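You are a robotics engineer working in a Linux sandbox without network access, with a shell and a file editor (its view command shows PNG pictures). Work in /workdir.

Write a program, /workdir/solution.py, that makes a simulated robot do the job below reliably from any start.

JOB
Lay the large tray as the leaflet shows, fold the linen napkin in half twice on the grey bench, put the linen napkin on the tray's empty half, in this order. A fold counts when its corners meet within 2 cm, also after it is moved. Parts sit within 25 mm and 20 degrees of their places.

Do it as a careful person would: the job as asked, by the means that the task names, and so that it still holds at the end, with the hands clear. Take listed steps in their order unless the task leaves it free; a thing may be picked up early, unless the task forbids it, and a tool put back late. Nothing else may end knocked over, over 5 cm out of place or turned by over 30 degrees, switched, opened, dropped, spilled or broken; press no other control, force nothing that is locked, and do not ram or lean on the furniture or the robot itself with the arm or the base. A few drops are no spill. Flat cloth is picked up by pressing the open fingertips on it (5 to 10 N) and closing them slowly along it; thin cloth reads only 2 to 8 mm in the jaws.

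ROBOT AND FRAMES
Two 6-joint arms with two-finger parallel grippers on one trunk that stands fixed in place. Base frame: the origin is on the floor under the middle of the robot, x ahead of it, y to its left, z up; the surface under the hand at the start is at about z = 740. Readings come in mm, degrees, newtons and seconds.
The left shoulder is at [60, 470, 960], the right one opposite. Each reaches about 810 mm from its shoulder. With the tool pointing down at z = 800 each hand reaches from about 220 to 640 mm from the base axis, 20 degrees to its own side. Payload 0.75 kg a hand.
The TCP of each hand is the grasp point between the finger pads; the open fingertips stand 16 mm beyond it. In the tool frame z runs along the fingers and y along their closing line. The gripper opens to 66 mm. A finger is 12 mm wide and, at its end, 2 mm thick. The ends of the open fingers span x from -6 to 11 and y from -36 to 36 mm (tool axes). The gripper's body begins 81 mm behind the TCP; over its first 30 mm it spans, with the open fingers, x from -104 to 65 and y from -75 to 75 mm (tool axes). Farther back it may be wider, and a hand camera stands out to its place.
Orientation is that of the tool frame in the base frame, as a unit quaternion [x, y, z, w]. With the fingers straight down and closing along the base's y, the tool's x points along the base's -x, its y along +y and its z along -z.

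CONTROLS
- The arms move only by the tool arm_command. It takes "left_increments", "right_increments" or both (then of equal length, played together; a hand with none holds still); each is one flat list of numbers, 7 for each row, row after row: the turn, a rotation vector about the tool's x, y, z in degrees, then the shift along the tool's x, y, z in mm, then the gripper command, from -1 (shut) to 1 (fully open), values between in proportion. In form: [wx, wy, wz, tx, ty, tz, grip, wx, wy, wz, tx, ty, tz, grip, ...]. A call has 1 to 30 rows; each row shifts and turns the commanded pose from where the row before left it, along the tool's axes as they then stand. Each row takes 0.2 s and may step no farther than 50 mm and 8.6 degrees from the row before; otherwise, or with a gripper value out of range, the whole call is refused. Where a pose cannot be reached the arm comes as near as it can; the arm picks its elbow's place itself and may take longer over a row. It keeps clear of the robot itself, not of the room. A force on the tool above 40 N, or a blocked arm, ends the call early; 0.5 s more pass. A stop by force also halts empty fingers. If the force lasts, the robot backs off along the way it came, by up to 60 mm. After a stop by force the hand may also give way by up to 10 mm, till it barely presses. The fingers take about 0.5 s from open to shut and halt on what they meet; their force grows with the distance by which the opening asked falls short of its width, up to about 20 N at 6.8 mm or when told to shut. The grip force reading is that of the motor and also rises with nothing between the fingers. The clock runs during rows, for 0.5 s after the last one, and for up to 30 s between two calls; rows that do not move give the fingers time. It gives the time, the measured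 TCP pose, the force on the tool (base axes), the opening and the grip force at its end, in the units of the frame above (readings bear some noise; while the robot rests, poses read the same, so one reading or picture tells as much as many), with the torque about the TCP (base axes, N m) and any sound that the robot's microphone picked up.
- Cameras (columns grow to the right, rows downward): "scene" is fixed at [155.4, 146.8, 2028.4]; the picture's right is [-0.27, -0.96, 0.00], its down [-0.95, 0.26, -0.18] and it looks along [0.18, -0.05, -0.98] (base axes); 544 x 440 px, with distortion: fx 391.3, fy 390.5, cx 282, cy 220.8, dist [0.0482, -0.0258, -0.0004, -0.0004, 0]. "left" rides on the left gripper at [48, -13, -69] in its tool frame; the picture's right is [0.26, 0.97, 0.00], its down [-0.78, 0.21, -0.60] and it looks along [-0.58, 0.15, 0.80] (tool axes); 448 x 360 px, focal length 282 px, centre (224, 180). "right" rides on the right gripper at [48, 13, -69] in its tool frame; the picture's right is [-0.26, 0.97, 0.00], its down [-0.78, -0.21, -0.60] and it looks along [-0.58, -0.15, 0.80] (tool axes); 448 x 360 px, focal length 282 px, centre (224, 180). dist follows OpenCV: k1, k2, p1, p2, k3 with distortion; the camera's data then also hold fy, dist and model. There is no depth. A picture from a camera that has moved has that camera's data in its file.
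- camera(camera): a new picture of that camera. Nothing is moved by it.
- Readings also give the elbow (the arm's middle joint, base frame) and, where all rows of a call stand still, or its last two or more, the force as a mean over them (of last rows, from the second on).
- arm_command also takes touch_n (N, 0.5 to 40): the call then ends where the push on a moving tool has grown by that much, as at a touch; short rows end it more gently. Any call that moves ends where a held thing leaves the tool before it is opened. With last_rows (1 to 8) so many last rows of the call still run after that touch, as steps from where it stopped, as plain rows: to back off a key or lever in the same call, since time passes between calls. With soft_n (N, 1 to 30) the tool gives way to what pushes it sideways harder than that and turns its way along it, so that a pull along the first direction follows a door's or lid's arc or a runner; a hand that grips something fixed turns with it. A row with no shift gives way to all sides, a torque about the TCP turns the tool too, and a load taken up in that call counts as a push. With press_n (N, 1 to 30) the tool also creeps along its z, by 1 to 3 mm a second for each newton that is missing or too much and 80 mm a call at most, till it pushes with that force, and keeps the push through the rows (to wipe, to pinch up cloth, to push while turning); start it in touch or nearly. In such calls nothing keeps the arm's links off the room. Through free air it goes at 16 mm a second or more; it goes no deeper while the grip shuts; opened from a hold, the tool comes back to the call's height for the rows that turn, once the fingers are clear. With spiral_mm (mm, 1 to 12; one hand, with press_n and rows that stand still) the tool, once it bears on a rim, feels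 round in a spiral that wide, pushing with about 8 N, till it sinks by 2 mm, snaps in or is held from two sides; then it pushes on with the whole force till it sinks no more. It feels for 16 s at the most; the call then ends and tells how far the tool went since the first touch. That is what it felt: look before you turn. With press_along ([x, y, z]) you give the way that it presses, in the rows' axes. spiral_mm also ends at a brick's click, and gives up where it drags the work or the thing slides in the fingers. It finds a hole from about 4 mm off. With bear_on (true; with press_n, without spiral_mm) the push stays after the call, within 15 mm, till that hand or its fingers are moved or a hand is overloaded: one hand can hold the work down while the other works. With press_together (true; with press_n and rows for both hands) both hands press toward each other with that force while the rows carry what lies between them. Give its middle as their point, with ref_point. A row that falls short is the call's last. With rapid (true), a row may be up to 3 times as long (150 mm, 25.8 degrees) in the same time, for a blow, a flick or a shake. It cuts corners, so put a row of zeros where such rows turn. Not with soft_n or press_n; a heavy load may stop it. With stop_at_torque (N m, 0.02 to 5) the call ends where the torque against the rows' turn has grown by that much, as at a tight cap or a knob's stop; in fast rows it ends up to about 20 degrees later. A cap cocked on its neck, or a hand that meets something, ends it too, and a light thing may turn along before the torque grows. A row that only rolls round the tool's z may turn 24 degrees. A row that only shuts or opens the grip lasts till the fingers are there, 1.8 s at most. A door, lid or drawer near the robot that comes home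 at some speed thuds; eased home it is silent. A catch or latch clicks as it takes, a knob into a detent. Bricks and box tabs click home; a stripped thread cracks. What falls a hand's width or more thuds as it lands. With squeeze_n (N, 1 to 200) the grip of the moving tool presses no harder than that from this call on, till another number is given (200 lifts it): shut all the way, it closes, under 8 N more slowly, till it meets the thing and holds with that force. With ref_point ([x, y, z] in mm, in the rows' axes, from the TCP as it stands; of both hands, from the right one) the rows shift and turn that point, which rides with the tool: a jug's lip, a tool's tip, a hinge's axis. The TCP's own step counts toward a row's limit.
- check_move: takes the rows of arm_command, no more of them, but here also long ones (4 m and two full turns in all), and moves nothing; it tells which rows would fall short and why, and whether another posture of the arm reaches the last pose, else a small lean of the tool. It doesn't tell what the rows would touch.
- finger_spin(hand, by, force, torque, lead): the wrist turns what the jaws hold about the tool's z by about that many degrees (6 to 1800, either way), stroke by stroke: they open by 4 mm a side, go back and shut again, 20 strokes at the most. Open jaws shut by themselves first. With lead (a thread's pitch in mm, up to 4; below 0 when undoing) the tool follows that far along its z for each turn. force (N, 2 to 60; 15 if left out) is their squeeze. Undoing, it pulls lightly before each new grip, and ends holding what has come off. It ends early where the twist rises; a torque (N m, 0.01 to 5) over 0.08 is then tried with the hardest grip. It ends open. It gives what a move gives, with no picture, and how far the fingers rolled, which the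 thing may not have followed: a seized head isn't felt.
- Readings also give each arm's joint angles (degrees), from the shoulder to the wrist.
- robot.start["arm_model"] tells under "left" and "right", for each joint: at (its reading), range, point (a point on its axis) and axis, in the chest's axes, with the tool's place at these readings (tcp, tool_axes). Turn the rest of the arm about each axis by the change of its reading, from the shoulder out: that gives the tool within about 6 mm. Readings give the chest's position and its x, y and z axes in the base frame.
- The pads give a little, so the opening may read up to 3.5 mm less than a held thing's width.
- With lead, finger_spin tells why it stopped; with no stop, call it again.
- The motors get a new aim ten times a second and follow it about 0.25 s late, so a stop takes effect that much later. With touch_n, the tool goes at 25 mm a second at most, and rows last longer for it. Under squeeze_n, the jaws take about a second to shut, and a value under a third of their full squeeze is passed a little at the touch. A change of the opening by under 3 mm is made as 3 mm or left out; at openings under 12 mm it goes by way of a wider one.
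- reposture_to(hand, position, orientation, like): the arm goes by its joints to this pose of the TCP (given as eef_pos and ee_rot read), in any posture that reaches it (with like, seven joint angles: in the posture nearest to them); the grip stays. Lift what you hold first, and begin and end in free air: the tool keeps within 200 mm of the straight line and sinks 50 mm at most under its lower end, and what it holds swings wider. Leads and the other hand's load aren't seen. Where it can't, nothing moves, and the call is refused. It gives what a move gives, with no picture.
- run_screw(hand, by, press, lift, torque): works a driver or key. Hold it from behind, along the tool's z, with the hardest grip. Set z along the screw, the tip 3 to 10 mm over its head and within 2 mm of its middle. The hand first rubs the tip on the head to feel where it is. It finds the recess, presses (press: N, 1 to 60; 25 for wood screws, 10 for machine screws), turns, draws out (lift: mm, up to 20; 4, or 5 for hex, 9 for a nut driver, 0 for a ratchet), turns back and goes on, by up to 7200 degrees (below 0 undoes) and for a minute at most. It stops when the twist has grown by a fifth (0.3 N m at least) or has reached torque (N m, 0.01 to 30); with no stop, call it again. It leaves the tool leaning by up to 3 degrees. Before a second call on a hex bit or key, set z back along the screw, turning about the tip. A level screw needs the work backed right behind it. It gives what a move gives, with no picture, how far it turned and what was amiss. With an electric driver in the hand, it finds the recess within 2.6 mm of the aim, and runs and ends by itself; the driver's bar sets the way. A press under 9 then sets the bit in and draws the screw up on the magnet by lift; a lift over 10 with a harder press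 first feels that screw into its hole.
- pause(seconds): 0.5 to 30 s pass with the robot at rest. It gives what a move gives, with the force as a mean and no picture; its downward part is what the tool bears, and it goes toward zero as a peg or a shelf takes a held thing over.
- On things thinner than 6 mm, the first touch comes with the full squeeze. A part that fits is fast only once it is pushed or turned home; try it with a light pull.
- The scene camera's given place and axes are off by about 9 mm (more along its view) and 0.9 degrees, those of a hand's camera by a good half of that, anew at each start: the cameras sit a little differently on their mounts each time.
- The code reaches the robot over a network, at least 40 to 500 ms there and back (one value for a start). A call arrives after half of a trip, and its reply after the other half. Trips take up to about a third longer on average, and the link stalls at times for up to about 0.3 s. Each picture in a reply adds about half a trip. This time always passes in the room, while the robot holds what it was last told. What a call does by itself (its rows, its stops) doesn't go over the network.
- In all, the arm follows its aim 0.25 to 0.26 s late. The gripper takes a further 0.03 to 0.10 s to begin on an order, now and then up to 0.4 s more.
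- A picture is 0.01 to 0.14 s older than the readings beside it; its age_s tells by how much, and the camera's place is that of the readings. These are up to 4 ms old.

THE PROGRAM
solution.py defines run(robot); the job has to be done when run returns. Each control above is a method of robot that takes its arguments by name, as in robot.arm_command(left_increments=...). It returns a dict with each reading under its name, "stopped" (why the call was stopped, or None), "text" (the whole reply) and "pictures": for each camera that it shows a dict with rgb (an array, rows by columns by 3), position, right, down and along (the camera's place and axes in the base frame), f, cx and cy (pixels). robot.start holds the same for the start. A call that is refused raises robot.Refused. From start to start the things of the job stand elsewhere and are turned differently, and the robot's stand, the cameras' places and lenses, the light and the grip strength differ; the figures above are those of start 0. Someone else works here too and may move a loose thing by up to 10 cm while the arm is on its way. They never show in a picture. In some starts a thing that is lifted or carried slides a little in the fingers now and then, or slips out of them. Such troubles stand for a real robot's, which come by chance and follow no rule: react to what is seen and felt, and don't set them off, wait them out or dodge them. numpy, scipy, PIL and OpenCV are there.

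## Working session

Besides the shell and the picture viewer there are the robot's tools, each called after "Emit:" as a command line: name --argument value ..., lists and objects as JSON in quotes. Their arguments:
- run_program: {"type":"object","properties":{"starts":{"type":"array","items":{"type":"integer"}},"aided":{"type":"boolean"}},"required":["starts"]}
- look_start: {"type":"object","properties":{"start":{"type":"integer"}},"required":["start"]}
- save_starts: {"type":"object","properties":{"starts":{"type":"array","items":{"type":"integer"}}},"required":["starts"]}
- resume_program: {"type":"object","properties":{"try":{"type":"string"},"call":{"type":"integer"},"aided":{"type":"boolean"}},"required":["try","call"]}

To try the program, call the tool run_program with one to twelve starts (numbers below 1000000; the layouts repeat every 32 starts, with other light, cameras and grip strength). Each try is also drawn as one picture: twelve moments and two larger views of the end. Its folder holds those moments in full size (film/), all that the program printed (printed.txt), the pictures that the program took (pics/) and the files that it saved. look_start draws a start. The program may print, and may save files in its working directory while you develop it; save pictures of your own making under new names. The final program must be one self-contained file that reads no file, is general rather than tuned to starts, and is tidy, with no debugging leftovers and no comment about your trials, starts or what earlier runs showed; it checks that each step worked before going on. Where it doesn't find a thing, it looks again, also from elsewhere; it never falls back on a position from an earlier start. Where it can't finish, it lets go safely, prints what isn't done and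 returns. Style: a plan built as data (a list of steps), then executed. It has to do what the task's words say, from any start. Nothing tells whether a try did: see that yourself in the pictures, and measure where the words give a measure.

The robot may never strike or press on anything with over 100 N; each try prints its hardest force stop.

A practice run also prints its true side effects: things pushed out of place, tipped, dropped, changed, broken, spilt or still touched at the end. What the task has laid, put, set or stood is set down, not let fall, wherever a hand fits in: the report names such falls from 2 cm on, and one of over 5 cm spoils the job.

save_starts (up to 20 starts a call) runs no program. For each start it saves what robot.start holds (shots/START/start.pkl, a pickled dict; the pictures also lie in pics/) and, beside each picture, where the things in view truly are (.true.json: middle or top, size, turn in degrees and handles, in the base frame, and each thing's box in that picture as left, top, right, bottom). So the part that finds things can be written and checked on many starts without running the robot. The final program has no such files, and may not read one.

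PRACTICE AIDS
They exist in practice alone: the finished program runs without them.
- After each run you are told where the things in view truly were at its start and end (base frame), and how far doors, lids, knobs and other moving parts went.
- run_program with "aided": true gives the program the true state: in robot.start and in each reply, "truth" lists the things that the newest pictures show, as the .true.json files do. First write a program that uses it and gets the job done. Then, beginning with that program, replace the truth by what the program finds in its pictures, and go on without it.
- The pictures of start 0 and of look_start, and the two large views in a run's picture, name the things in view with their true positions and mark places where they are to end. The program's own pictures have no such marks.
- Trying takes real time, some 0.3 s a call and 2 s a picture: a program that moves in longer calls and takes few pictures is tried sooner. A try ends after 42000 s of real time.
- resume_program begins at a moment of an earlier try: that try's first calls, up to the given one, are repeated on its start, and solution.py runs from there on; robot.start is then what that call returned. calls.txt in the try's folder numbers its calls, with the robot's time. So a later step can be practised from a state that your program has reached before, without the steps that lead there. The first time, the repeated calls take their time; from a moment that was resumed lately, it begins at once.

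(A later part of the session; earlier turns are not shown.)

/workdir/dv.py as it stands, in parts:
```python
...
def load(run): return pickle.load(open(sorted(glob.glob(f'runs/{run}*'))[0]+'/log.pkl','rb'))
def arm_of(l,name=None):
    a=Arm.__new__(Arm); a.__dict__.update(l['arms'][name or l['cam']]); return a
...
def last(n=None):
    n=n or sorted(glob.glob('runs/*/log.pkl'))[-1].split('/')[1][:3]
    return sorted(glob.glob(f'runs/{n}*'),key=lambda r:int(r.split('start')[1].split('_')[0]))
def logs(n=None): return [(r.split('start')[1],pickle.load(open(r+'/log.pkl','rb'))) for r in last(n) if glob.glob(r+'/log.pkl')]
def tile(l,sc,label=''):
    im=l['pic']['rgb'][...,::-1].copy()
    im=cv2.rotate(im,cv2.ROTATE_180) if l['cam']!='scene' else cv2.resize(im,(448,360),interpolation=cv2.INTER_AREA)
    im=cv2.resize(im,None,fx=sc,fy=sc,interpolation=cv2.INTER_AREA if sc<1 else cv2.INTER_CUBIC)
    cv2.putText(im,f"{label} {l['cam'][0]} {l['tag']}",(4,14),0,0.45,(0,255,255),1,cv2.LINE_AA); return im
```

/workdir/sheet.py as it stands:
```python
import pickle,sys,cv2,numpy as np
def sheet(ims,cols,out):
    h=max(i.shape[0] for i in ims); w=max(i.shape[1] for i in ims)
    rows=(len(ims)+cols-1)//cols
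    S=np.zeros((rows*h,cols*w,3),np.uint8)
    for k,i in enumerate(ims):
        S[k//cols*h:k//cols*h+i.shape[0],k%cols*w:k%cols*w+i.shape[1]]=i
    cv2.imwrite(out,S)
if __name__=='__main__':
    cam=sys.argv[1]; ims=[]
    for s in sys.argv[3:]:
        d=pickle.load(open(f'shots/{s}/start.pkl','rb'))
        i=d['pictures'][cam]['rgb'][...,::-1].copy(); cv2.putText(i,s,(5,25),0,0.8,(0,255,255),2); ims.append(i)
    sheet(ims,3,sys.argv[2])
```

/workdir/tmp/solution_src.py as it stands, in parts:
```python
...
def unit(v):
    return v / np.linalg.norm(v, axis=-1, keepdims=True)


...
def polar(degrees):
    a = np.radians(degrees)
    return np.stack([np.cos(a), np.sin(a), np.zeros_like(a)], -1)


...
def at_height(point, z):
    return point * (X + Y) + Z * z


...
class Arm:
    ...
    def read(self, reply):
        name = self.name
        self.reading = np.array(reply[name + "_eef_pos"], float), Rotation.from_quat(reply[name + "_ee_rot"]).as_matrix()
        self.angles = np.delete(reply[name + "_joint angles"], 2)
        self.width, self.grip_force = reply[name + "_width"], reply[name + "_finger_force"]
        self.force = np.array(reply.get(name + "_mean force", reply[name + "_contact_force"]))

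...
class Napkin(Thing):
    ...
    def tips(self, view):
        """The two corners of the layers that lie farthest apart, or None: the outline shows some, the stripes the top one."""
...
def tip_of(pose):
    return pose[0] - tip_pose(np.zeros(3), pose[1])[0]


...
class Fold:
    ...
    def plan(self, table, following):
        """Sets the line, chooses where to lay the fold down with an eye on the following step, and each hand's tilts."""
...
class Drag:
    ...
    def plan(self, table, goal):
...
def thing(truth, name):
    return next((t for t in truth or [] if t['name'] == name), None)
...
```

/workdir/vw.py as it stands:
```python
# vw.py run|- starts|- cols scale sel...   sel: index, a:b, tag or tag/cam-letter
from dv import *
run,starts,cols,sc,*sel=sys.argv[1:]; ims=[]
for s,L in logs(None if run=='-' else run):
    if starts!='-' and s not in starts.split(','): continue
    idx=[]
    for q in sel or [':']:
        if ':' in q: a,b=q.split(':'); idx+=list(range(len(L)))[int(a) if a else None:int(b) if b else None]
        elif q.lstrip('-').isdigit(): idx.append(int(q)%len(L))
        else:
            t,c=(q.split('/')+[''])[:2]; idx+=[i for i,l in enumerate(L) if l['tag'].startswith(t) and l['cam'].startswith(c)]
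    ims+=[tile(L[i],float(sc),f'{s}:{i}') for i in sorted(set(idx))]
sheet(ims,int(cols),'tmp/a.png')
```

View /workdir/tmp/a.png

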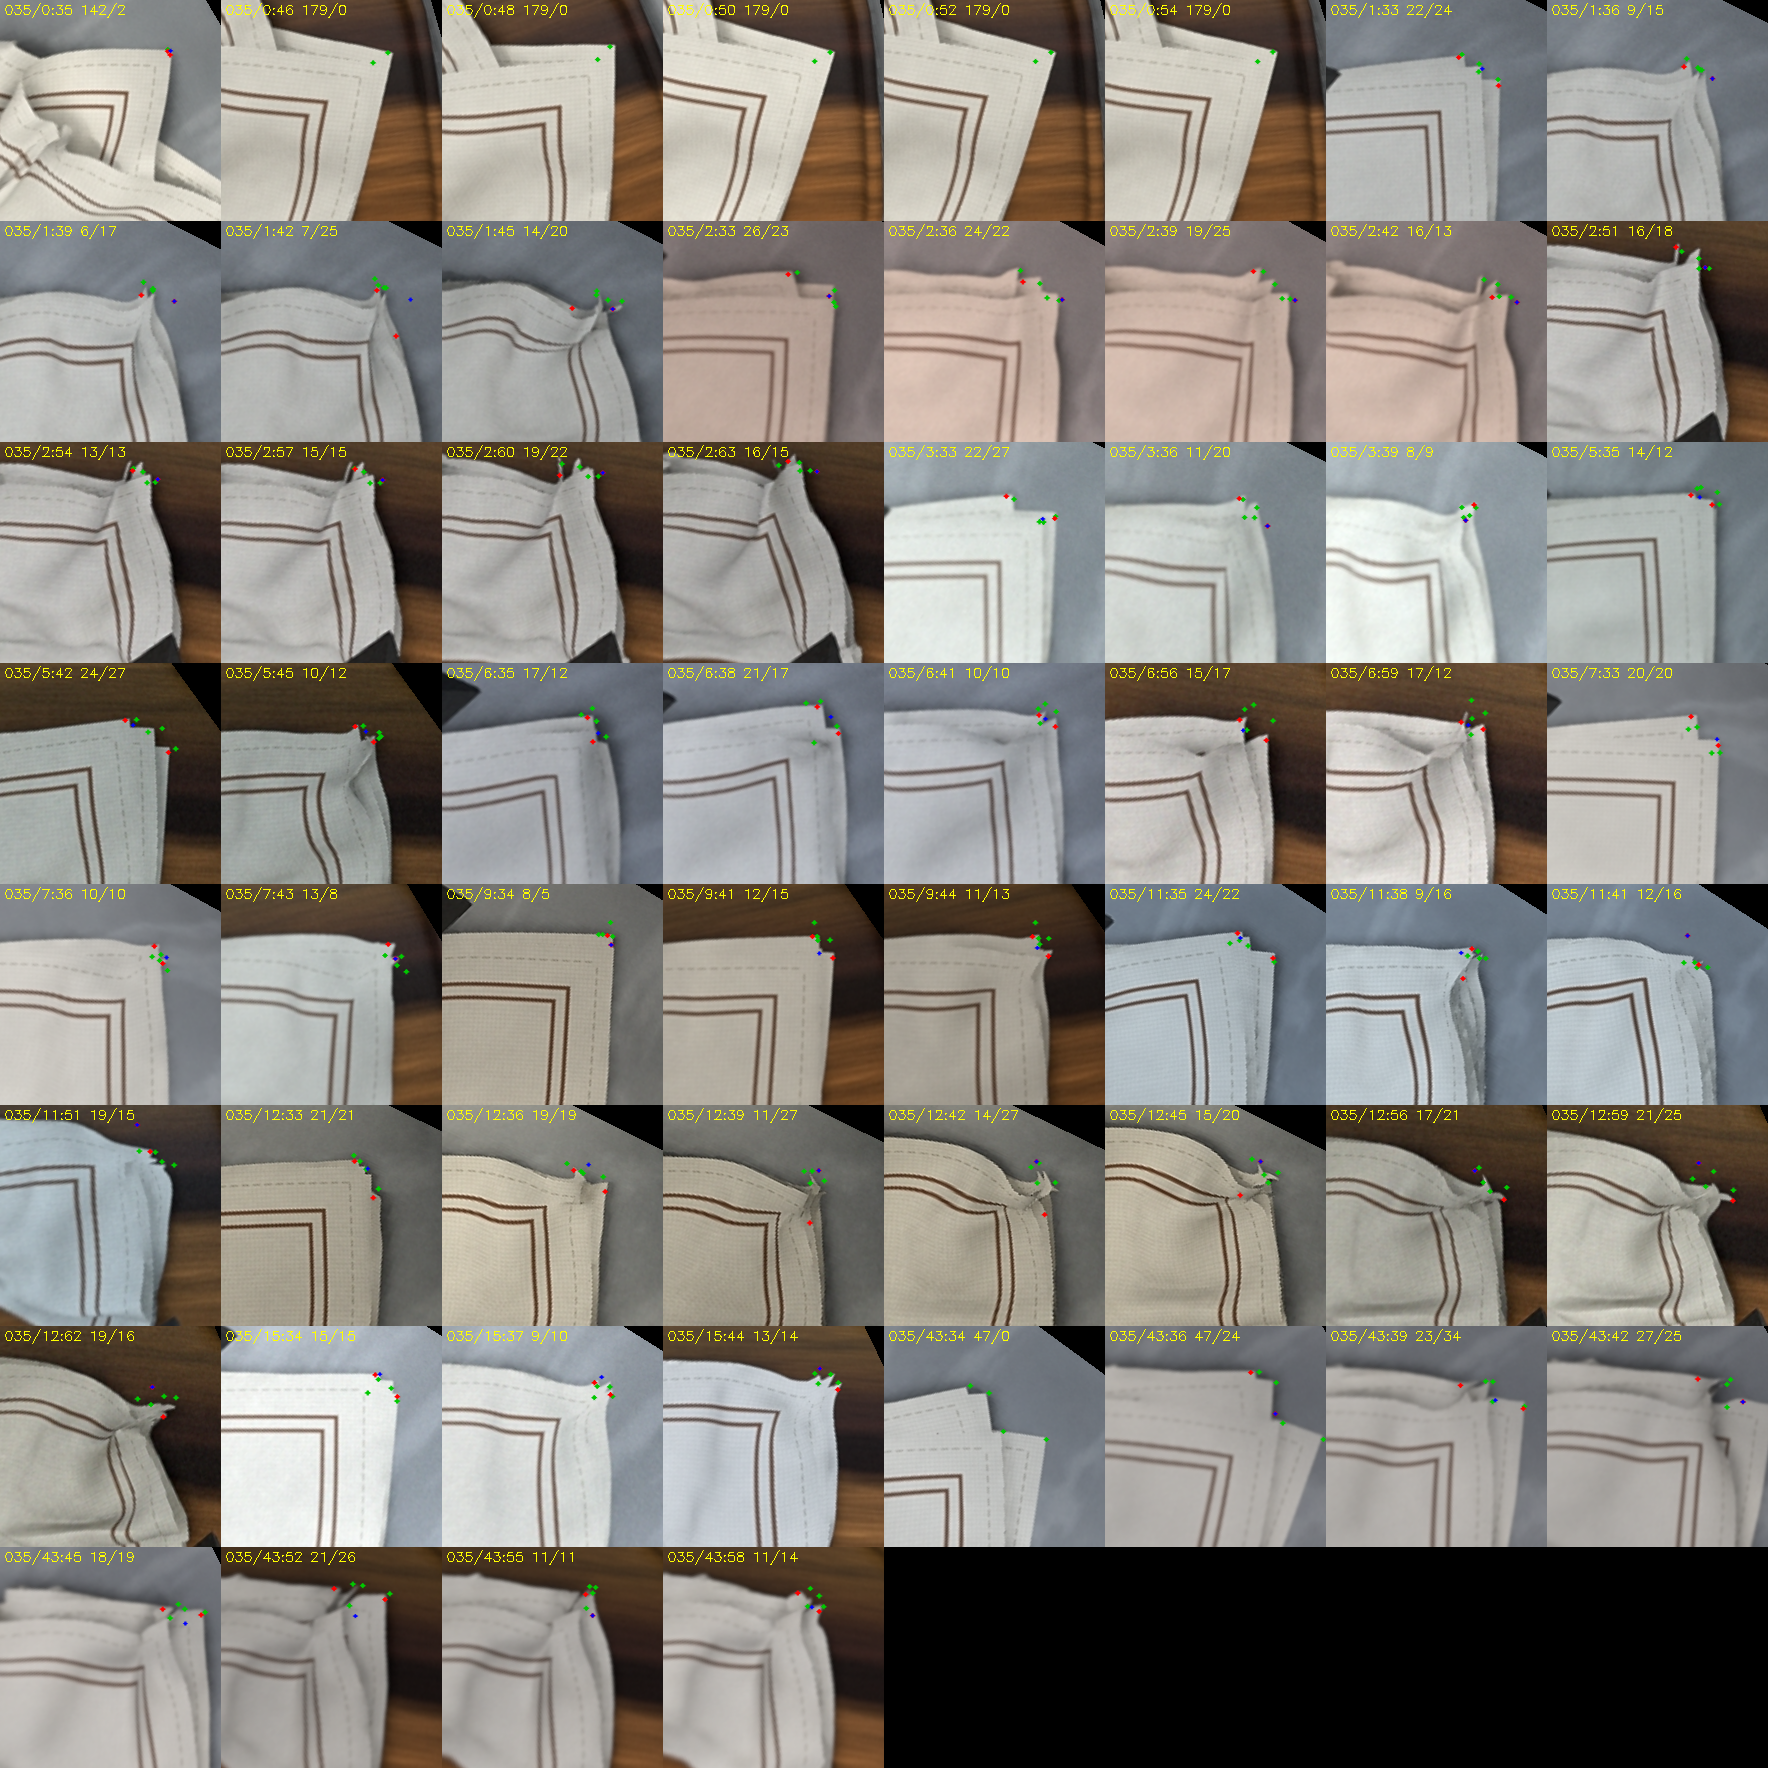

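```bash
cd /workdir && cat > t36.py <<'EOF'
# fold 2 offsets of each layer against the plan's numbers, over several runs
from dv import *
import re
def own(l):
    t=thing(l['truth'],'linen napkin'); return None if not t else A(t['own_corners'])[:,:2]
def nums(s): return [float(x) for x in re.findall(r'-?\d+\.?\d*',s)]
def spread(c): return round(np.linalg.norm(c[:,None]-c,axis=2).max())
rows=[]
for run in sys.argv[1:]:
  for r in last(run):
    s=r.split('start')[1]
    if not glob.glob(r+'/log.pkl'): continue
    L=pickle.load(open(r+'/log.pkl','rb')); N=open(r+'/notes.txt').read().split('\n')
    laid=[i for i,l in enumerate(L) if l['tag']=='laid']
    if len(laid)<2: continue
    pos={int(l.split()[1]):k for k,l in enumerate(N) if l.startswith('pic ')}
    info=[]
    try:
      for i in laid[:2]:
        before=N[:pos[i]]; line=[l for l in before if l.startswith('plan fold')][-1]; plan=nums(line)
        mid,ang,end,eang=A(plan[:2]),plan[3],A(plan[4:6]),plan[7]
        p=max(k for k in range(i) if L[k]['tag']=='pinch'); cp=next(own(L[k]) for k in (p,p-1) if own(L[k]) is not None)
        j=next((k for k in range(i+1,len(L)) if L[k]['tag'].startswith('locate nap') and own(L[k]) is not None),None)
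        c=own(L[j]); n0,n1=polar(ang-90)[:2],polar(eang-90)[:2]; way=np.sign((end-c.mean(0))@n1); ahead=n1*way
        top=((cp-mid)@n0*way<0); info.append(top)
    except Exception as e: print(run,s,'skip'); continue
    upper=info[0]; order=[~top&upper,~top&~upper,top&~upper,top&upper]
    if not all(m.sum()==1 for m in order): continue
    B=np.c_[-ahead,polar(eang)[:2]]
    arms={n:arm_of(L[i],n) for n in ('left','right')}; tips={n:tip_of(a.pose)[:2] for n,a in arms.items()}
    q=np.array([((c-tips['left'])@B)[m][0] for m in order])
    armsp={n:arm_of(L[p],n) for n in ('left','right')}; tp={n:tip_of(a.pose)[:2] for n,a in armsp.items()}
    q0=np.array([((cp-tp['left'])@polar(ang)[:2])[m][0] for m in order])
    pin=[l for l in before if l.startswith('REL pinch')][-2:]; w=[nums(l.split(' w ')[1])[0] for l in pin]
    print(run,f'{s:>3}',f'{ang:.0f}>{eang:.0f} way{way:.0f}','L',[int(x) for x in plan[8:11]],'R',[int(x) for x in plan[11:14]],'run',int(plan[15]) if len(plan)>15 else '','gap %.0f'%np.linalg.norm(tips['left']-tips['right']),'w',w,'t0',q0.round().astype(int).tolist(),'tang',q[:,1].round().astype(int).tolist(),'along',q[:,0].round().astype(int).tolist(),'=',spread(c))
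EOF
python3 t36.py 030 031 032 034 035 | sed 's/, /,/g'
```

```text
030  12 74>90 way1 L [32,30,20] R [32,30,30] run  gap 96 w [3.1,2.1] t0 [10,11,0,3] tang [14,13,1,5] along [103,100,111,109] = 16
030  13 74>90 way1 L [32,30,20] R [32,30,30] run  gap 97 w [1.8,1.8] t0 [13,10,11,7] tang [19,6,15,13] along [93,107,95,101] = 19
030  14 103>105 way1 L [32,30,30] R [32,30,30] run  gap 97 w [2.0,3.5] t0 [12,-5,2,8] tang [8,-8,-3,3] along [102,101,105,104] = 16
030  15 104>75 way1 L [32,30,30] R [32,30,30] run  gap 95 w [2.0,2.1] t0 [15,11,13,11] tang [16,10,10,13] along [92,96,106,98] = 15
030  32 103>105 way1 L [32,30,30] R [32,30,30] run  gap 96 w [1.9,1.9] t0 [11,13,8,9] tang [17,14,13,14] along [90,90,102,100] = 13
030  33 74>90 way1 L [32,30,20] R [32,30,30] run  gap 96 w [2.0,3.8] t0 [23,22,9,13] tang [21,14,10,15] along [90,93,103,98] = 17
030  34 95>90 way1 L [32,30,30] R [32,30,20] run  gap 97 w [2.3,2.0] t0 [28,28,11,8] tang [19,14,7,9] along [90,86,108,97] = 23
030  35 94>75 way1 L [32,30,30] R [32,30,20] run  gap 96 w [5.1,2.1] t0 [8,11,3,11] tang [16,9,7,16] along [93,95,107,102] = 17
030  36 75>90 way1 L [32,30,20] R [32,30,30] run  gap 96 w [4.3,2.0] t0 [11,13,-5,-4] tang [11,13,-2,2] along [94,90,108,101] = 23
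030  37 104>90 way1 L [32,30,30] R [36,30,30] run  gap 99 w [1.7,2.0] t0 [25,20,12,6] tang [24,20,16,16] along [95,94,112,104] = 19
031  40 74>90 way1 L [32,30,30] R [32,30,30] run  gap 97 w [3.9,2.0] t0 [9,13,9,8] tang [7,11,9,14] along [110,107,108,100] = 12
031  41 96>90 way1 L [32,30,30] R [32,30,20] run  gap 96 w [3.7,2.8] t0 [15,8,18,16] tang [17,-1,14,12] along [113,124,107,107] = 23
031  42 103>105 way1 L [32,30,30] R [32,30,30] run  gap 99 w [1.9,3.6] t0 [14,13,13,7] tang [0,2,11,6] along [110,106,102,101] = 14
031  43 104>90 way1 L [32,30,30] R [32,30,30] run  gap 86 w [2.0,2.2] t0 [20,-21,24,24] tang [21,-25,22,26] along [96,77,106,99] = 56
031  45 75>90 way1 L [32,30,20] R [32,30,30] run  gap 93 w [2.0,2.2] t0 [13,13,16,13] tang [6,8,20,20] along [36,110,103,100] = 74
031  46 103>105 way1 L [32,30,30] R [32,30,30] run  gap 99 w [1.9,1.9] t0 [8,4,20,17] tang [9,4,14,12] along [105,102,102,102] = 10
031  65 103>90 way1 L [32,30,30] R [32,30,30] run  gap 95 w [2.0,2.0] t0 [16,9,19,4] tang [12,2,20,11] along [105,114,93,91] = 28
031  67 93>75 way1 L [32,30,30] R [32,30,20] run  gap 99 w [2.9,3.6] t0 [23,23,8,12] tang [13,8,6,13] along [104,105,110,98] = 15
031  70 76>90 way1 L [32,30,20] R [32,30,30] run  gap 100 w [2.0,2.0] t0 [11,8,11,13] tang [14,8,15,21] along [108,111,109,100] = 17
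031  71 74>90 way1 L [32,30,30] R [32,30,30] run  gap 95 w [3.6,4.0] t0 [16,21,21,18] tang [8,3,19,22] along [104,114,97,89] = 31
032   0 75>105 way1 L [32,30,20] R [32,30,0] run 230 gap 94 w [5.4,4.8] t0 [13,17,13,15] tang [5,3,1,6] along [104,107,107,102] = 7
032   2 105>90 way1 L [32,30,10] R [32,30,10] run 230 gap 96 w [2.0,2.2] t0 [21,12,15,16] tang [24,11,18,22] along [86,94,100,94] = 15
032   3 92>75 way1 L [32,30,0] R [32,30,0] run 230 gap 98 w [2.0,2.0] t0 [12,9,9,-3] tang [15,3,4,-8] along [100,114,99,98] = 23
032   4 76>90 way1 L [32,30,10] R [32,30,10] run 230 gap 97 w [1.7,2.0] t0 [12,14,11,7] tang [9,6,12,9] along [105,112,102,101] = 12
032   5 104>75 way1 L [32,30,0] R [32,30,20] run 230 gap 98 w [1.8,2.2] t0 [18,14,16,13] tang [19,14,15,12] along [99,103,107,103] = 9
032  15 93>90 way1 L [32,30,10] R [32,30,10] run 230 gap 101 w [2.0,2.8] t0 [10,12,12,10] tang [5,9,10,9] along [105,99,102,99] = 7
034   1 75>90 way1 L [32,30,10] R [32,30,10] run 230 gap 98 w [2.0,2.1] t0 [-3,12,11,-13] tang [-13,-3,11,-7] along [97,102,92,98] = 25
034   3 94>75 way1 L [36,30,0] R [36,30,10] run 230 gap 92 w [1.7,2.0] t0 [-2,10,0,-21] tang [7,7,2,-18] along [101,110,112,111] = 26
034   4 77>90 way1 L [32,30,10] R [32,30,10] run 230 gap 97 w [2.0,2.3] t0 [-5,14,9,-4] tang [1,13,12,3] along [99,102,98,96] = 12
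034   9 104>90 way1 L [32,30,20] R [40,30,10] run 230 gap 97 w [1.9,4.2] t0 [2,18,18,-10] tang [7,20,18,0] along [102,97,105,107] = 22
034  11 97>105 way1 L [36,30,20] R [36,30,0] run 230 gap 93 w [2.3,2.7] t0 [13,19,23,6] tang [7,8,18,3] along [75,77,65,72] = 16
034  34 94>105 way1 L [32,30,20] R [32,30,0] run 230 gap 101 w [1.6,2.0] t0 [-3,9,14,-11] tang [-1,-7,0,-16] along [93,108,102,100] = 17
035   0 75>90 way1 L [36,30,0] R [36,30,20] run 230 gap 102 w [4.5,4.8] t0 [14,14,11,8] tang [14,-128,-59,14] along [98,90,146,90] = 142
035   1 75>90 way1 L [32,30,10] R [32,30,10] run 230 gap 100 w [2.0,2.1] t0 [20,12,3,3] tang [0,-19,-10,-10] along [85,96,88,92] = 22
035   2 93>90 way1 L [36,30,10] R [36,30,10] run 230 gap 92 w [1.8,2.0] t0 [14,4,7,5] tang [10,-9,11,10] along [99,107,91,93] = 26
035   3 90>90 way1 L [36,30,20] R [36,30,-10] run 230 gap 97 w [2.0,2.0] t0 [11,-2,8,10] tang [8,-13,0,2] along [97,105,94,94] = 22
035   5 90>75 way1 L [36,30,0] R [36,30,20] run 230 gap 94 w [2.0,2.2] t0 [19,11,24,12] tang [25,15,25,17] along [95,104,101,104] = 14
035   6 75>90 way1 L [36,30,0] R [36,30,20] run 230 gap 98 w [5.2,2.5] t0 [0,-3,-11,-16] tang [-10,-24,-19,-16] along [97,106,110,104] = 17
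035   7 85>105 way1 L [36,30,-30] R [40,30,20] run 178 gap 98 w [1.8,2.2] t0 [8,11,18,20] tang [12,0,5,16] along [89,101,102,89] = 20
035   9 104>90 way1 L [36,30,10] R [36,30,10] run 230 gap 88 w [4.2,5.3] t0 [2,7,19,19] tang [11,9,15,16] along [106,106,112,105] = 8
035  11 96>105 way1 L [36,30,20] R [36,30,0] run 230 gap 87 w [3.4,2.3] t0 [11,3,-6,-10] tang [4,-10,-14,-19] along [86,93,95,93] = 24
035  12 74>90 way1 L [32,30,10] R [32,30,10] run 230 gap 97 w [2.1,2.1] t0 [13,6,12,7] tang [15,3,9,6] along [86,103,96,100] = 21
035  15 93>75 way1 L [36,30,10] R [40,30,20] run 230 gap 86 w [2.0,2.7] t0 [20,9,16,9] tang [24,10,22,15] along [89,94,96,100] = 15
035  43 91>105 way1 L [36,30,20] R [36,30,0] run 230 gap 92 w [2.0,2.2] t0 [-3,-7,-17,-14] tang [3,-30,-40,-19] along [91,108,110,91] = 47
```

```bash
cd /workdir && python3 vw.py 035 0 3 1.2 26:35 && sed -n '/pic 26/,/pic 35/p' runs/035_start0/notes.txt | cut -c1-220 | grep -v "^see\|^corners"; grep -h "REL up\|REL laid" runs/035_start*/notes.txt runs/032_start*/notes.txt | awk '{printf "%s %s %s | ", $2,$3,$4} NR%4==0{print ""}'
```

```text
pic 26 right locate napkin None
ERR napkin [1.8 7.1 0. ] 
  napkin seen [[293, 15, 740], [564, -57, 740], [564, -56, 741], [293, 14, 751]] 751.0 0.43 [[270, -86], [532, -168], [564, -57], [293, 15]]
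RESULT fold the napkin in half 155.3 [11.0, 1.0, 1.0, 11.0]
pic 27 right locate napkin None
ERR napkin [1.8 6.3 0. ] 
  napkin seen [[293, 15, 740], [564, -57, 740], [564, -56, 741], [293, 14, 751]] 751.0 0.43 [[270, -86], [532, -168], [564, -57], [293, 15]]
plan fold [411.9 -73.7 740. ] 75.15 to [470. -60. 740.] 90.0 [36. 30.  0.] [36. 30. 20.] ease 6.82 run 230.0 half 44.78
pic 28 left hover napkin None
as seen [-2.5  3.7  0. ] 21 44
pic 29 right hover napkin None
as seen [-3.3 -2.3  0. ] 37 44
above [-0.9 -1.6  5.1] [0.1 1.  5.4]
tilts [-0.08, -0.01]
REL pinch l level 0.1 -0.0 shift 1.2 2.6 z 2.7 F 18 w 4.5 None
REL pinch r level -0.0 -0.2 shift 1.5 2.5 z 1.9 F 20 w 4.8 None
pic 30 left pinch None
pic 31 right pinch None
  napkin pinch [[324, 9, 740], [535, -43, 740], [537, -44, 741], [322, 7, 743]] 752.0 0.34 [[298, -92], [510, -157], [537, -44], [324, 9]]
REL up 1.9 1.9 None
pic 32 right hang None
REL laid 1.9 1.9 None
pic 33 right laid None
  napkin laid [[324, -68, 743], [377, -136, 740], [369, 5, 740], [374, 3, 742]] 775.0 0.24 [[369, 5], [387, -178], [472, -123], [470, 1]]
pic 34 right locate napkin None
ERR napkin [-14.   -4.5   0. ] 
  napkin seen [[322, -67, 742], [378, -136, 740], [370, 6, 740], [378, 6, 742]] 770.0 0.25 [[378, -170], [478, -122], [486, -3], [370, 6]]
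RESULT fold the napkin in half again 214.0 142
plan corner right 75.31 0.0 -90.0 8.0 9.0
pic 35 right tips None
up 1.9 1.6 | laid 1.9 1.6 | up 1.9 1.9 | laid 1.9 1.9 | 
up 2.0 1.7 | laid 2.0 1.7 | up 2.0 2.0 | laid 2.0 2.0 | 
up 1.5 1.9 | laid 1.5 1.9 | up 1.9 2.3 | laid 1.9 2.3 | 
up 1.8 1.8 | laid 1.8 1.8 | up 1.8 2.1 | laid 1.8 2.1 | 
up 1.8 1.5 | laid 1.8 1.5 | up 2.0 2.0 | laid 2.0 2.0 | 
up 1.6 1.6 | laid 1.6 1.6 | up 1.8 2.0 | laid 1.8 2.0 | 
up 1.7 1.7 | laid 1.7 1.7 | up 1.7 2.0 | laid 1.7 2.0 | 
up 1.7 1.7 | laid 1.7 1.7 | up 1.7 2.2 | laid 1.7 2.2 | 
up 1.5 1.5 | laid 1.5 1.5 | up 2.0 2.2 | laid 2.0 2.2 | 
up 1.8 1.6 | laid 1.6 1.6 | up 1.8 2.5 | laid 1.8 2.5 | 
up 1.9 1.8 | laid 1.9 1.6 | up 1.8 2.1 | laid 1.8 2.1 | 
up 1.9 1.5 | laid 1.9 1.5 | up 1.9 2.3 | laid 1.9 2.3 | 
up 1.6 1.6 | laid 1.6 1.6 | up 1.9 2.2 | laid 1.9 2.2 | 
up 0.0 1.7 | up 1.7 1.5 | laid 1.7 1.7 | up 1.8 2.7 | 
laid 1.8 2.7 | up 1.6 1.6 | laid 1.6 1.6 | up 2.0 2.2 | 
laid 1.8 2.0 | up 1.7 1.7 | laid 1.7 1.7 | up 2.0 2.0 | 
laid 2.0 2.0 | up 1.6 1.6 | laid 1.6 1.6 | up 1.7 1.7 | 
laid 1.7 1.7 | up 1.7 2.0 | laid 1.7 2.0 | up 1.7 1.7 | 
laid 1.7 1.7 | up 1.5 1.5 | laid 1.5 1.5 | up 1.8 2.0 | 
laid 1.8 2.0 | up 1.5 1.5 | laid 1.5 1.5 | up 2.3 0.0 | 
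```

View /workdir/tmp/a.png

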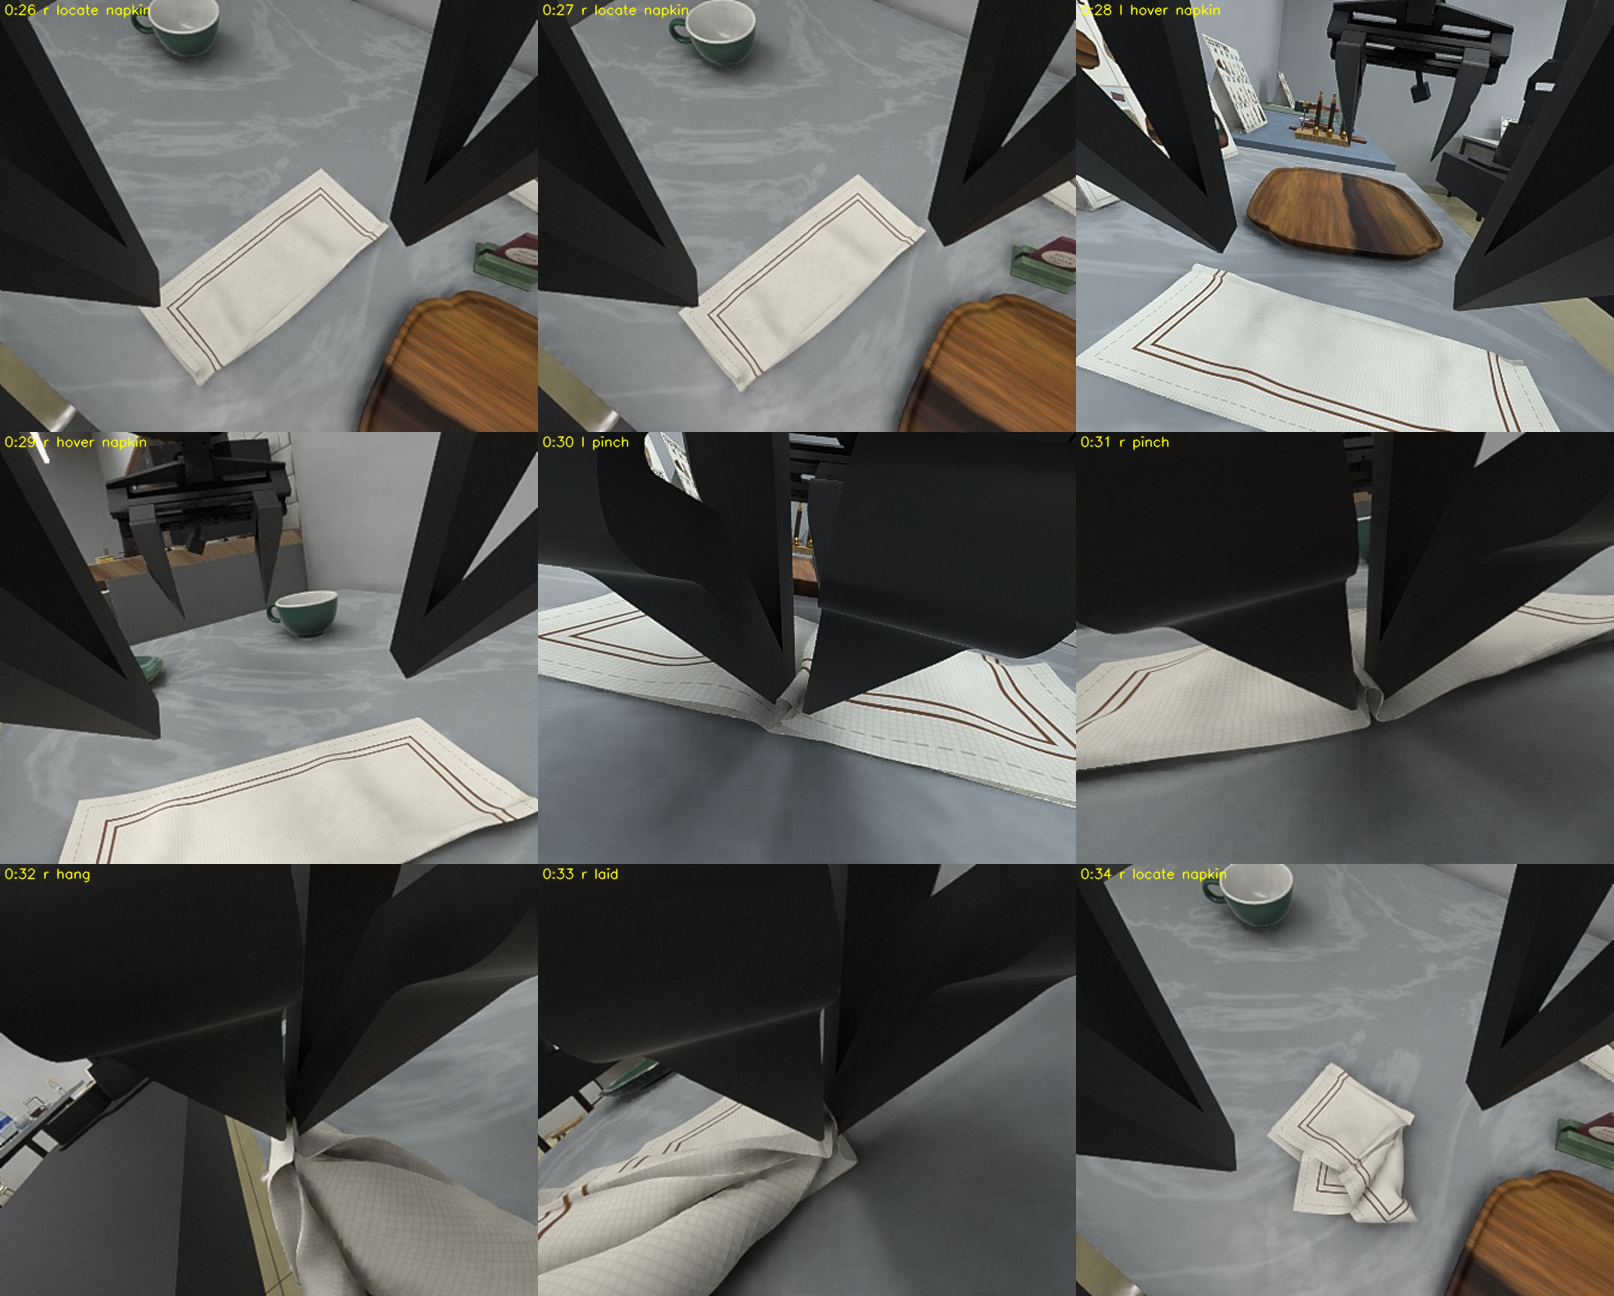

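```bash
cd /workdir && cat > t37.py <<'EOF'
# each slide: finger contact in the tips' frame, pitch toward the outside, and what it did
from dv import *
import re
ims=[]
for run in sys.argv[1:]:
  for s,L in logs(run):
    first=True
    for i,l in enumerate(L):
        if l['tag']=='drawn': first=True
        if l['tag']!='slide': continue
        t0=thing(L[i-1]['truth'],'linen napkin'); j=next((k for k in range(i+1,len(L)) if L[k]['tag']=='tips'),None)
        if j is None or not t0: continue
        t1=thing(L[j]['truth'],'linen napkin'); c0,c1=A(t0['own_corners']),A(t1['own_corners'])
        a,b=arm_of(l),arm_of(L[i+1]); p,ax=a.pose
        out=unit(at_height(c0.mean(0)-A(t0['centre']),0)); an=np.cross(Z,out); B=np.c_[out,an]
        o=np.argsort(c0@an); m=(c0[o[0]]+c0[o[-1]])/2
        ac=unit(at_height(ax[:,1],0)); ac*=np.sign(ac@an); fw=np.cross(ac,Z)
        pitch=np.degrees(np.arcsin(ax[:,2]@fw))
        print(run,f'{s:>3}',i,'1st' if first else '   ',a.name[0],f'pitch out {pitch:.0f} skew {np.degrees(np.arcsin(ac@out)):.0f} w {a.width:.0f}>{b.width:.0f} tip',((tip_of(a.pose)-m)@B).round().astype(int).tolist(),'before',((c0[o]-m)@B).round().astype(int).tolist(),'moved',((c1[o]-c0[o])@an).round().astype(int).tolist(),'z',(c1[o,2]-c0[:,2].min()).round().astype(int).tolist(),f'{pdist(c0).max():.0f}>{pdist(c1).max():.0f}')
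        if first: ims+=[cv2.resize(tile(L[k],1,f'{s}:{k}')[120:330,90:360],None,fx=1.1,fy=1.1) for k in (i,i+1)]; cv2.putText(ims[-2],f'{s}:{i}',(4,14),0,0.5,(0,255,255),1)
        first=False
sheet(ims,6,'tmp/a.png')
EOF
python3 t37.py 032 034 035 | sed 's/, /,/g'
```

```text
032   2 35 1st l pitch out -8 skew 14 w 26>12 tip [-5,3] before [[2,-7],[6,0],[7,7],[-2,7]] moved [6,5,-5,-2] z [0,1,0,0] 15>10
032   3 34 1st l pitch out -8 skew 7 w 30>14 tip [-14,-1] before [[-1,-9],[-9,-1],[-18,7],[1,9]] moved [1,-2,-4,-7] z [2,4,3,0] 23>21
032   4 34 1st l pitch out -8 skew 12 w 23>13 tip [-9,-2] before [[-1,-6],[-4,-4],[-1,-1],[1,6]] moved [5,4,0,-4] z [0,2,0,0] 12>5
032   5 36 1st l pitch out -8 skew 8 w 21>12 tip [-15,0] before [[-1,-4],[-2,2],[-3,3],[1,4]] moved [0,-3,-1,-1] z [0,1,1,0] 9>7
034   1 34 1st l pitch out -8 skew 2 w 28>13 tip [-10,-4] before [[6,-11],[4,6],[-1,7],[-6,11]] moved [3,-8,-7,-6] z [14,2,2,0] 26>19
034   9 41 1st r pitch out -8 skew 18 w 22>12 tip [-6,-13] before [[5,-13],[-1,-3],[10,-2],[-5,13]] moved [5,1,-5,0] z [11,4,8,6] 27>22
034   9 44     r pitch out -8 skew -19 w 32>12 tip [-17,-5] before [[3,-10],[6,-9],[-2,-5],[-3,10]] moved [9,10,7,-7] z [-4,-3,-4,3] 22>10
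034  11 45 1st l pitch out -8 skew 4 w 28>12 tip [-10,2] before [[-1,-8],[-1,7],[-6,7],[1,8]] moved [4,-6,-8,-7] z [4,0,6,1] 17>8
034  34 41 1st r pitch out -8 skew 18 w 32>13 tip [-5,-1] before [[3,-14],[11,2],[12,4],[-3,14]] moved [2,-10,-4,-4] z [0,1,0,1] 29>23
035   1 34 1st l pitch out -8 skew -8 w 34>13 tip [-14,-2] before [[2,-11],[-2,-1],[1,1],[-2,11]] moved [10,1,0,-3] z [0,2,2,1] 22>9
035   1 37     l pitch out -8 skew -17 w 23>13 tip [-12,-3] before [[0,-5],[0,-4],[0,-2],[0,5]] moved [1,0,-1,-2] z [1,2,3,2] 9>6
035   1 40     l pitch out -8 skew -27 w 25>13 tip [-13,-6] before [[0,-3],[0,-3],[0,-3],[0,3]] moved [-4,-4,-1,-3] z [4,2,6,1] 6>8
035   1 43     l pitch out -8 skew 32 w 34>13 tip [-21,-10] before [[0,-4],[-1,-3],[-1,0],[0,4]] moved [-4,-11,-2,-4] z [13,3,10,0] 8>15
035   2 34 1st l pitch out -8 skew -26 w 33>12 tip [-11,5] before [[1,-13],[2,-11],[6,-7],[-1,13]] moved [6,-1,8,0] z [0,0,0,5] 26>25
035   2 37     l pitch out -8 skew -19 w 30>12 tip [-12,-4] before [[1,-12],[-2,-7],[1,1],[-1,12]] moved [-3,-5,-5,-8] z [1,1,0,2] 25>19
035   2 40     l pitch out -8 skew -8 w 34>12 tip [-13,2] before [[0,-10],[-3,-6],[0,1],[0,10]] moved [1,2,-1,-3] z [5,3,0,2] 19>16
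035   2 52 1st r pitch out -8 skew 1 w 32>12 tip [-11,3] before [[1,-8],[-2,-4],[2,-1],[-1,8]] moved [5,4,6,2] z [7,2,0,2] 18>14
035   2 55     r pitch out -8 skew -5 w 27>12 tip [-10,0] before [[0,-6],[-2,-3],[1,2],[0,6]] moved [-2,-1,0,0] z [6,1,0,2] 14>15
035   2 58     r pitch out -8 skew -7 w 28>12 tip [-11,3] before [[1,-7],[-2,-3],[0,2],[-1,7]] moved [3,3,4,7] z [6,0,0,4] 15>19
035   2 61     r pitch out -8 skew -27 w 34>12 tip [-12,1] before [[2,-9],[-1,-5],[1,1],[-2,9]] moved [5,5,2,1] z [9,4,4,5] 19>16
035   3 34 1st l pitch out -8 skew -20 w 36>13 tip [-13,1] before [[4,-10],[-2,-8],[-3,-7],[-4,10]] moved [10,9,4,-3] z [0,3,1,0] 23>11
035   3 37     l pitch out -8 skew 5 w 27>13 tip [-11,0] before [[-2,-5],[3,-3],[-5,-1],[2,5]] moved [3,1,1,-2] z [2,0,4,1] 11>9
035   5 43 1st r pitch out -8 skew -8 w 36>13 tip [-15,2] before [[2,-12],[4,0],[-2,4],[-2,12]] moved [10,0,-6,-4] z [0,13,2,0] 24>16
035   6 36 1st l pitch out -8 skew 39 w 23>12 tip [-18,1] before [[0,-8],[3,0],[6,6],[0,8]] moved [0,-6,-1,2] z [-4,8,-4,-4] 17>24
035   6 39     l pitch out -8 skew 12 w 28>12 tip [-15,-2] before [[1,-10],[-13,-6],[5,5],[-1,10]] moved [5,4,-2,-6] z [-4,11,-4,-5] 24>18
035   6 57 1st r pitch out -8 skew -6 w 26>12 tip [-19,-3] before [[3,-7],[-10,-1],[2,5],[-3,7]] moved [6,-3,3,-6] z [-4,17,-2,-6] 19>26
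035   7 34 1st l pitch out -8 skew 4 w 28>12 tip [-7,3] before [[1,-10],[-2,-7],[3,7],[-1,10]] moved [9,0,-6,-6] z [1,0,1,0] 20>10
035   9 42 1st r pitch out -8 skew 2 w 22>12 tip [-17,-9] before [[0,-6],[-5,-2],[-4,0],[0,6]] moved [1,-2,-1,0] z [0,3,1,1] 12>11
035  11 36 1st l pitch out -8 skew -6 w 32>11 tip [-9,2] before [[4,-11],[1,4],[0,9],[-4,11]] moved [5,-8,-10,-10] z [-3,1,1,0] 24>10
035  11 39     l pitch out -13 skew 62 w 24>12 tip [-18,2] before [[3,-4],[1,-1],[3,2],[-3,4]] moved [-3,-2,-2,-1] z [-1,-1,-1,0] 10>12
035  12 34 1st l pitch out -8 skew 16 w 30>12 tip [-15,-2] before [[-1,-10],[1,1],[2,6],[1,10]] moved [3,0,-4,0] z [1,7,5,-4] 22>20
035  12 37     l pitch out -8 skew -15 w 28>11 tip [-12,-8] before [[5,-8],[-2,-1],[-2,1],[-5,8]] moved [-2,-2,-7,-8] z [10,15,19,0] 20>20
035  12 40     l pitch out 8 skew 47 w 37>12 tip [-19,-8] before [[2,-5],[-4,-1],[1,3],[-2,5]] moved [-4,-2,1,0] z [10,19,6,0] 20>21
035  12 43     l pitch out 8 skew 25 w 37>12 tip [-18,-6] before [[3,-7],[-5,-2],[2,6],[-3,7]] moved [4,2,-11,3] z [9,18,20,2] 21>23
035  12 57 1st r pitch out 8 skew -15 w 26>12 tip [-15,-5] before [[3,-8],[-5,-5],[-5,0],[-3,8]] moved [-3,8,-2,-3] z [6,9,17,1] 21>22
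035  12 60     r pitch out 8 skew -12 w 30>12 tip [-10,-4] before [[7,-8],[-4,1],[4,5],[-7,8]] moved [8,3,-1,2] z [5,17,12,-2] 22>20
035  15 35 1st l pitch out -8 skew -3 w 25>13 tip [-10,3] before [[0,-7],[2,0],[-8,6],[0,7]] moved [4,1,-4,-2] z [0,0,0,1] 15>9
035  43 37 1st r pitch out -8 skew 4 w 33>12 tip [-18,11] before [[3,-23],[-9,-5],[1,14],[-3,23]] moved [19,12,2,-5] z [0,5,4,4] 47>23
035  43 40     r pitch out 8 skew -28 w 42>12 tip [-16,2] before [[3,-11],[-7,1],[-1,9],[-3,11]] moved [-11,-7,-5,-7] z [0,21,9,8] 23>32
035  43 43     r pitch out -8 skew -21 w 36>11 tip [-22,11] before [[4,-13],[-14,4],[-7,12],[-4,13]] moved [15,7,-3,0] z [2,7,6,14] 32>18
035  43 53 1st r pitch out -8 skew -32 w 34>12 tip [-16,3] before [[5,-8],[-14,2],[-2,4],[-5,8]] moved [7,-7,-5,-7] z [-4,2,2,12] 23>16
035  43 56     r pitch out -8 skew 25 w 24>13 tip [-15,-4] before [[-5,-3],[3,0],[6,1],[5,3]] moved [1,-8,-4,-1] z [7,0,9,11] 16>16
```

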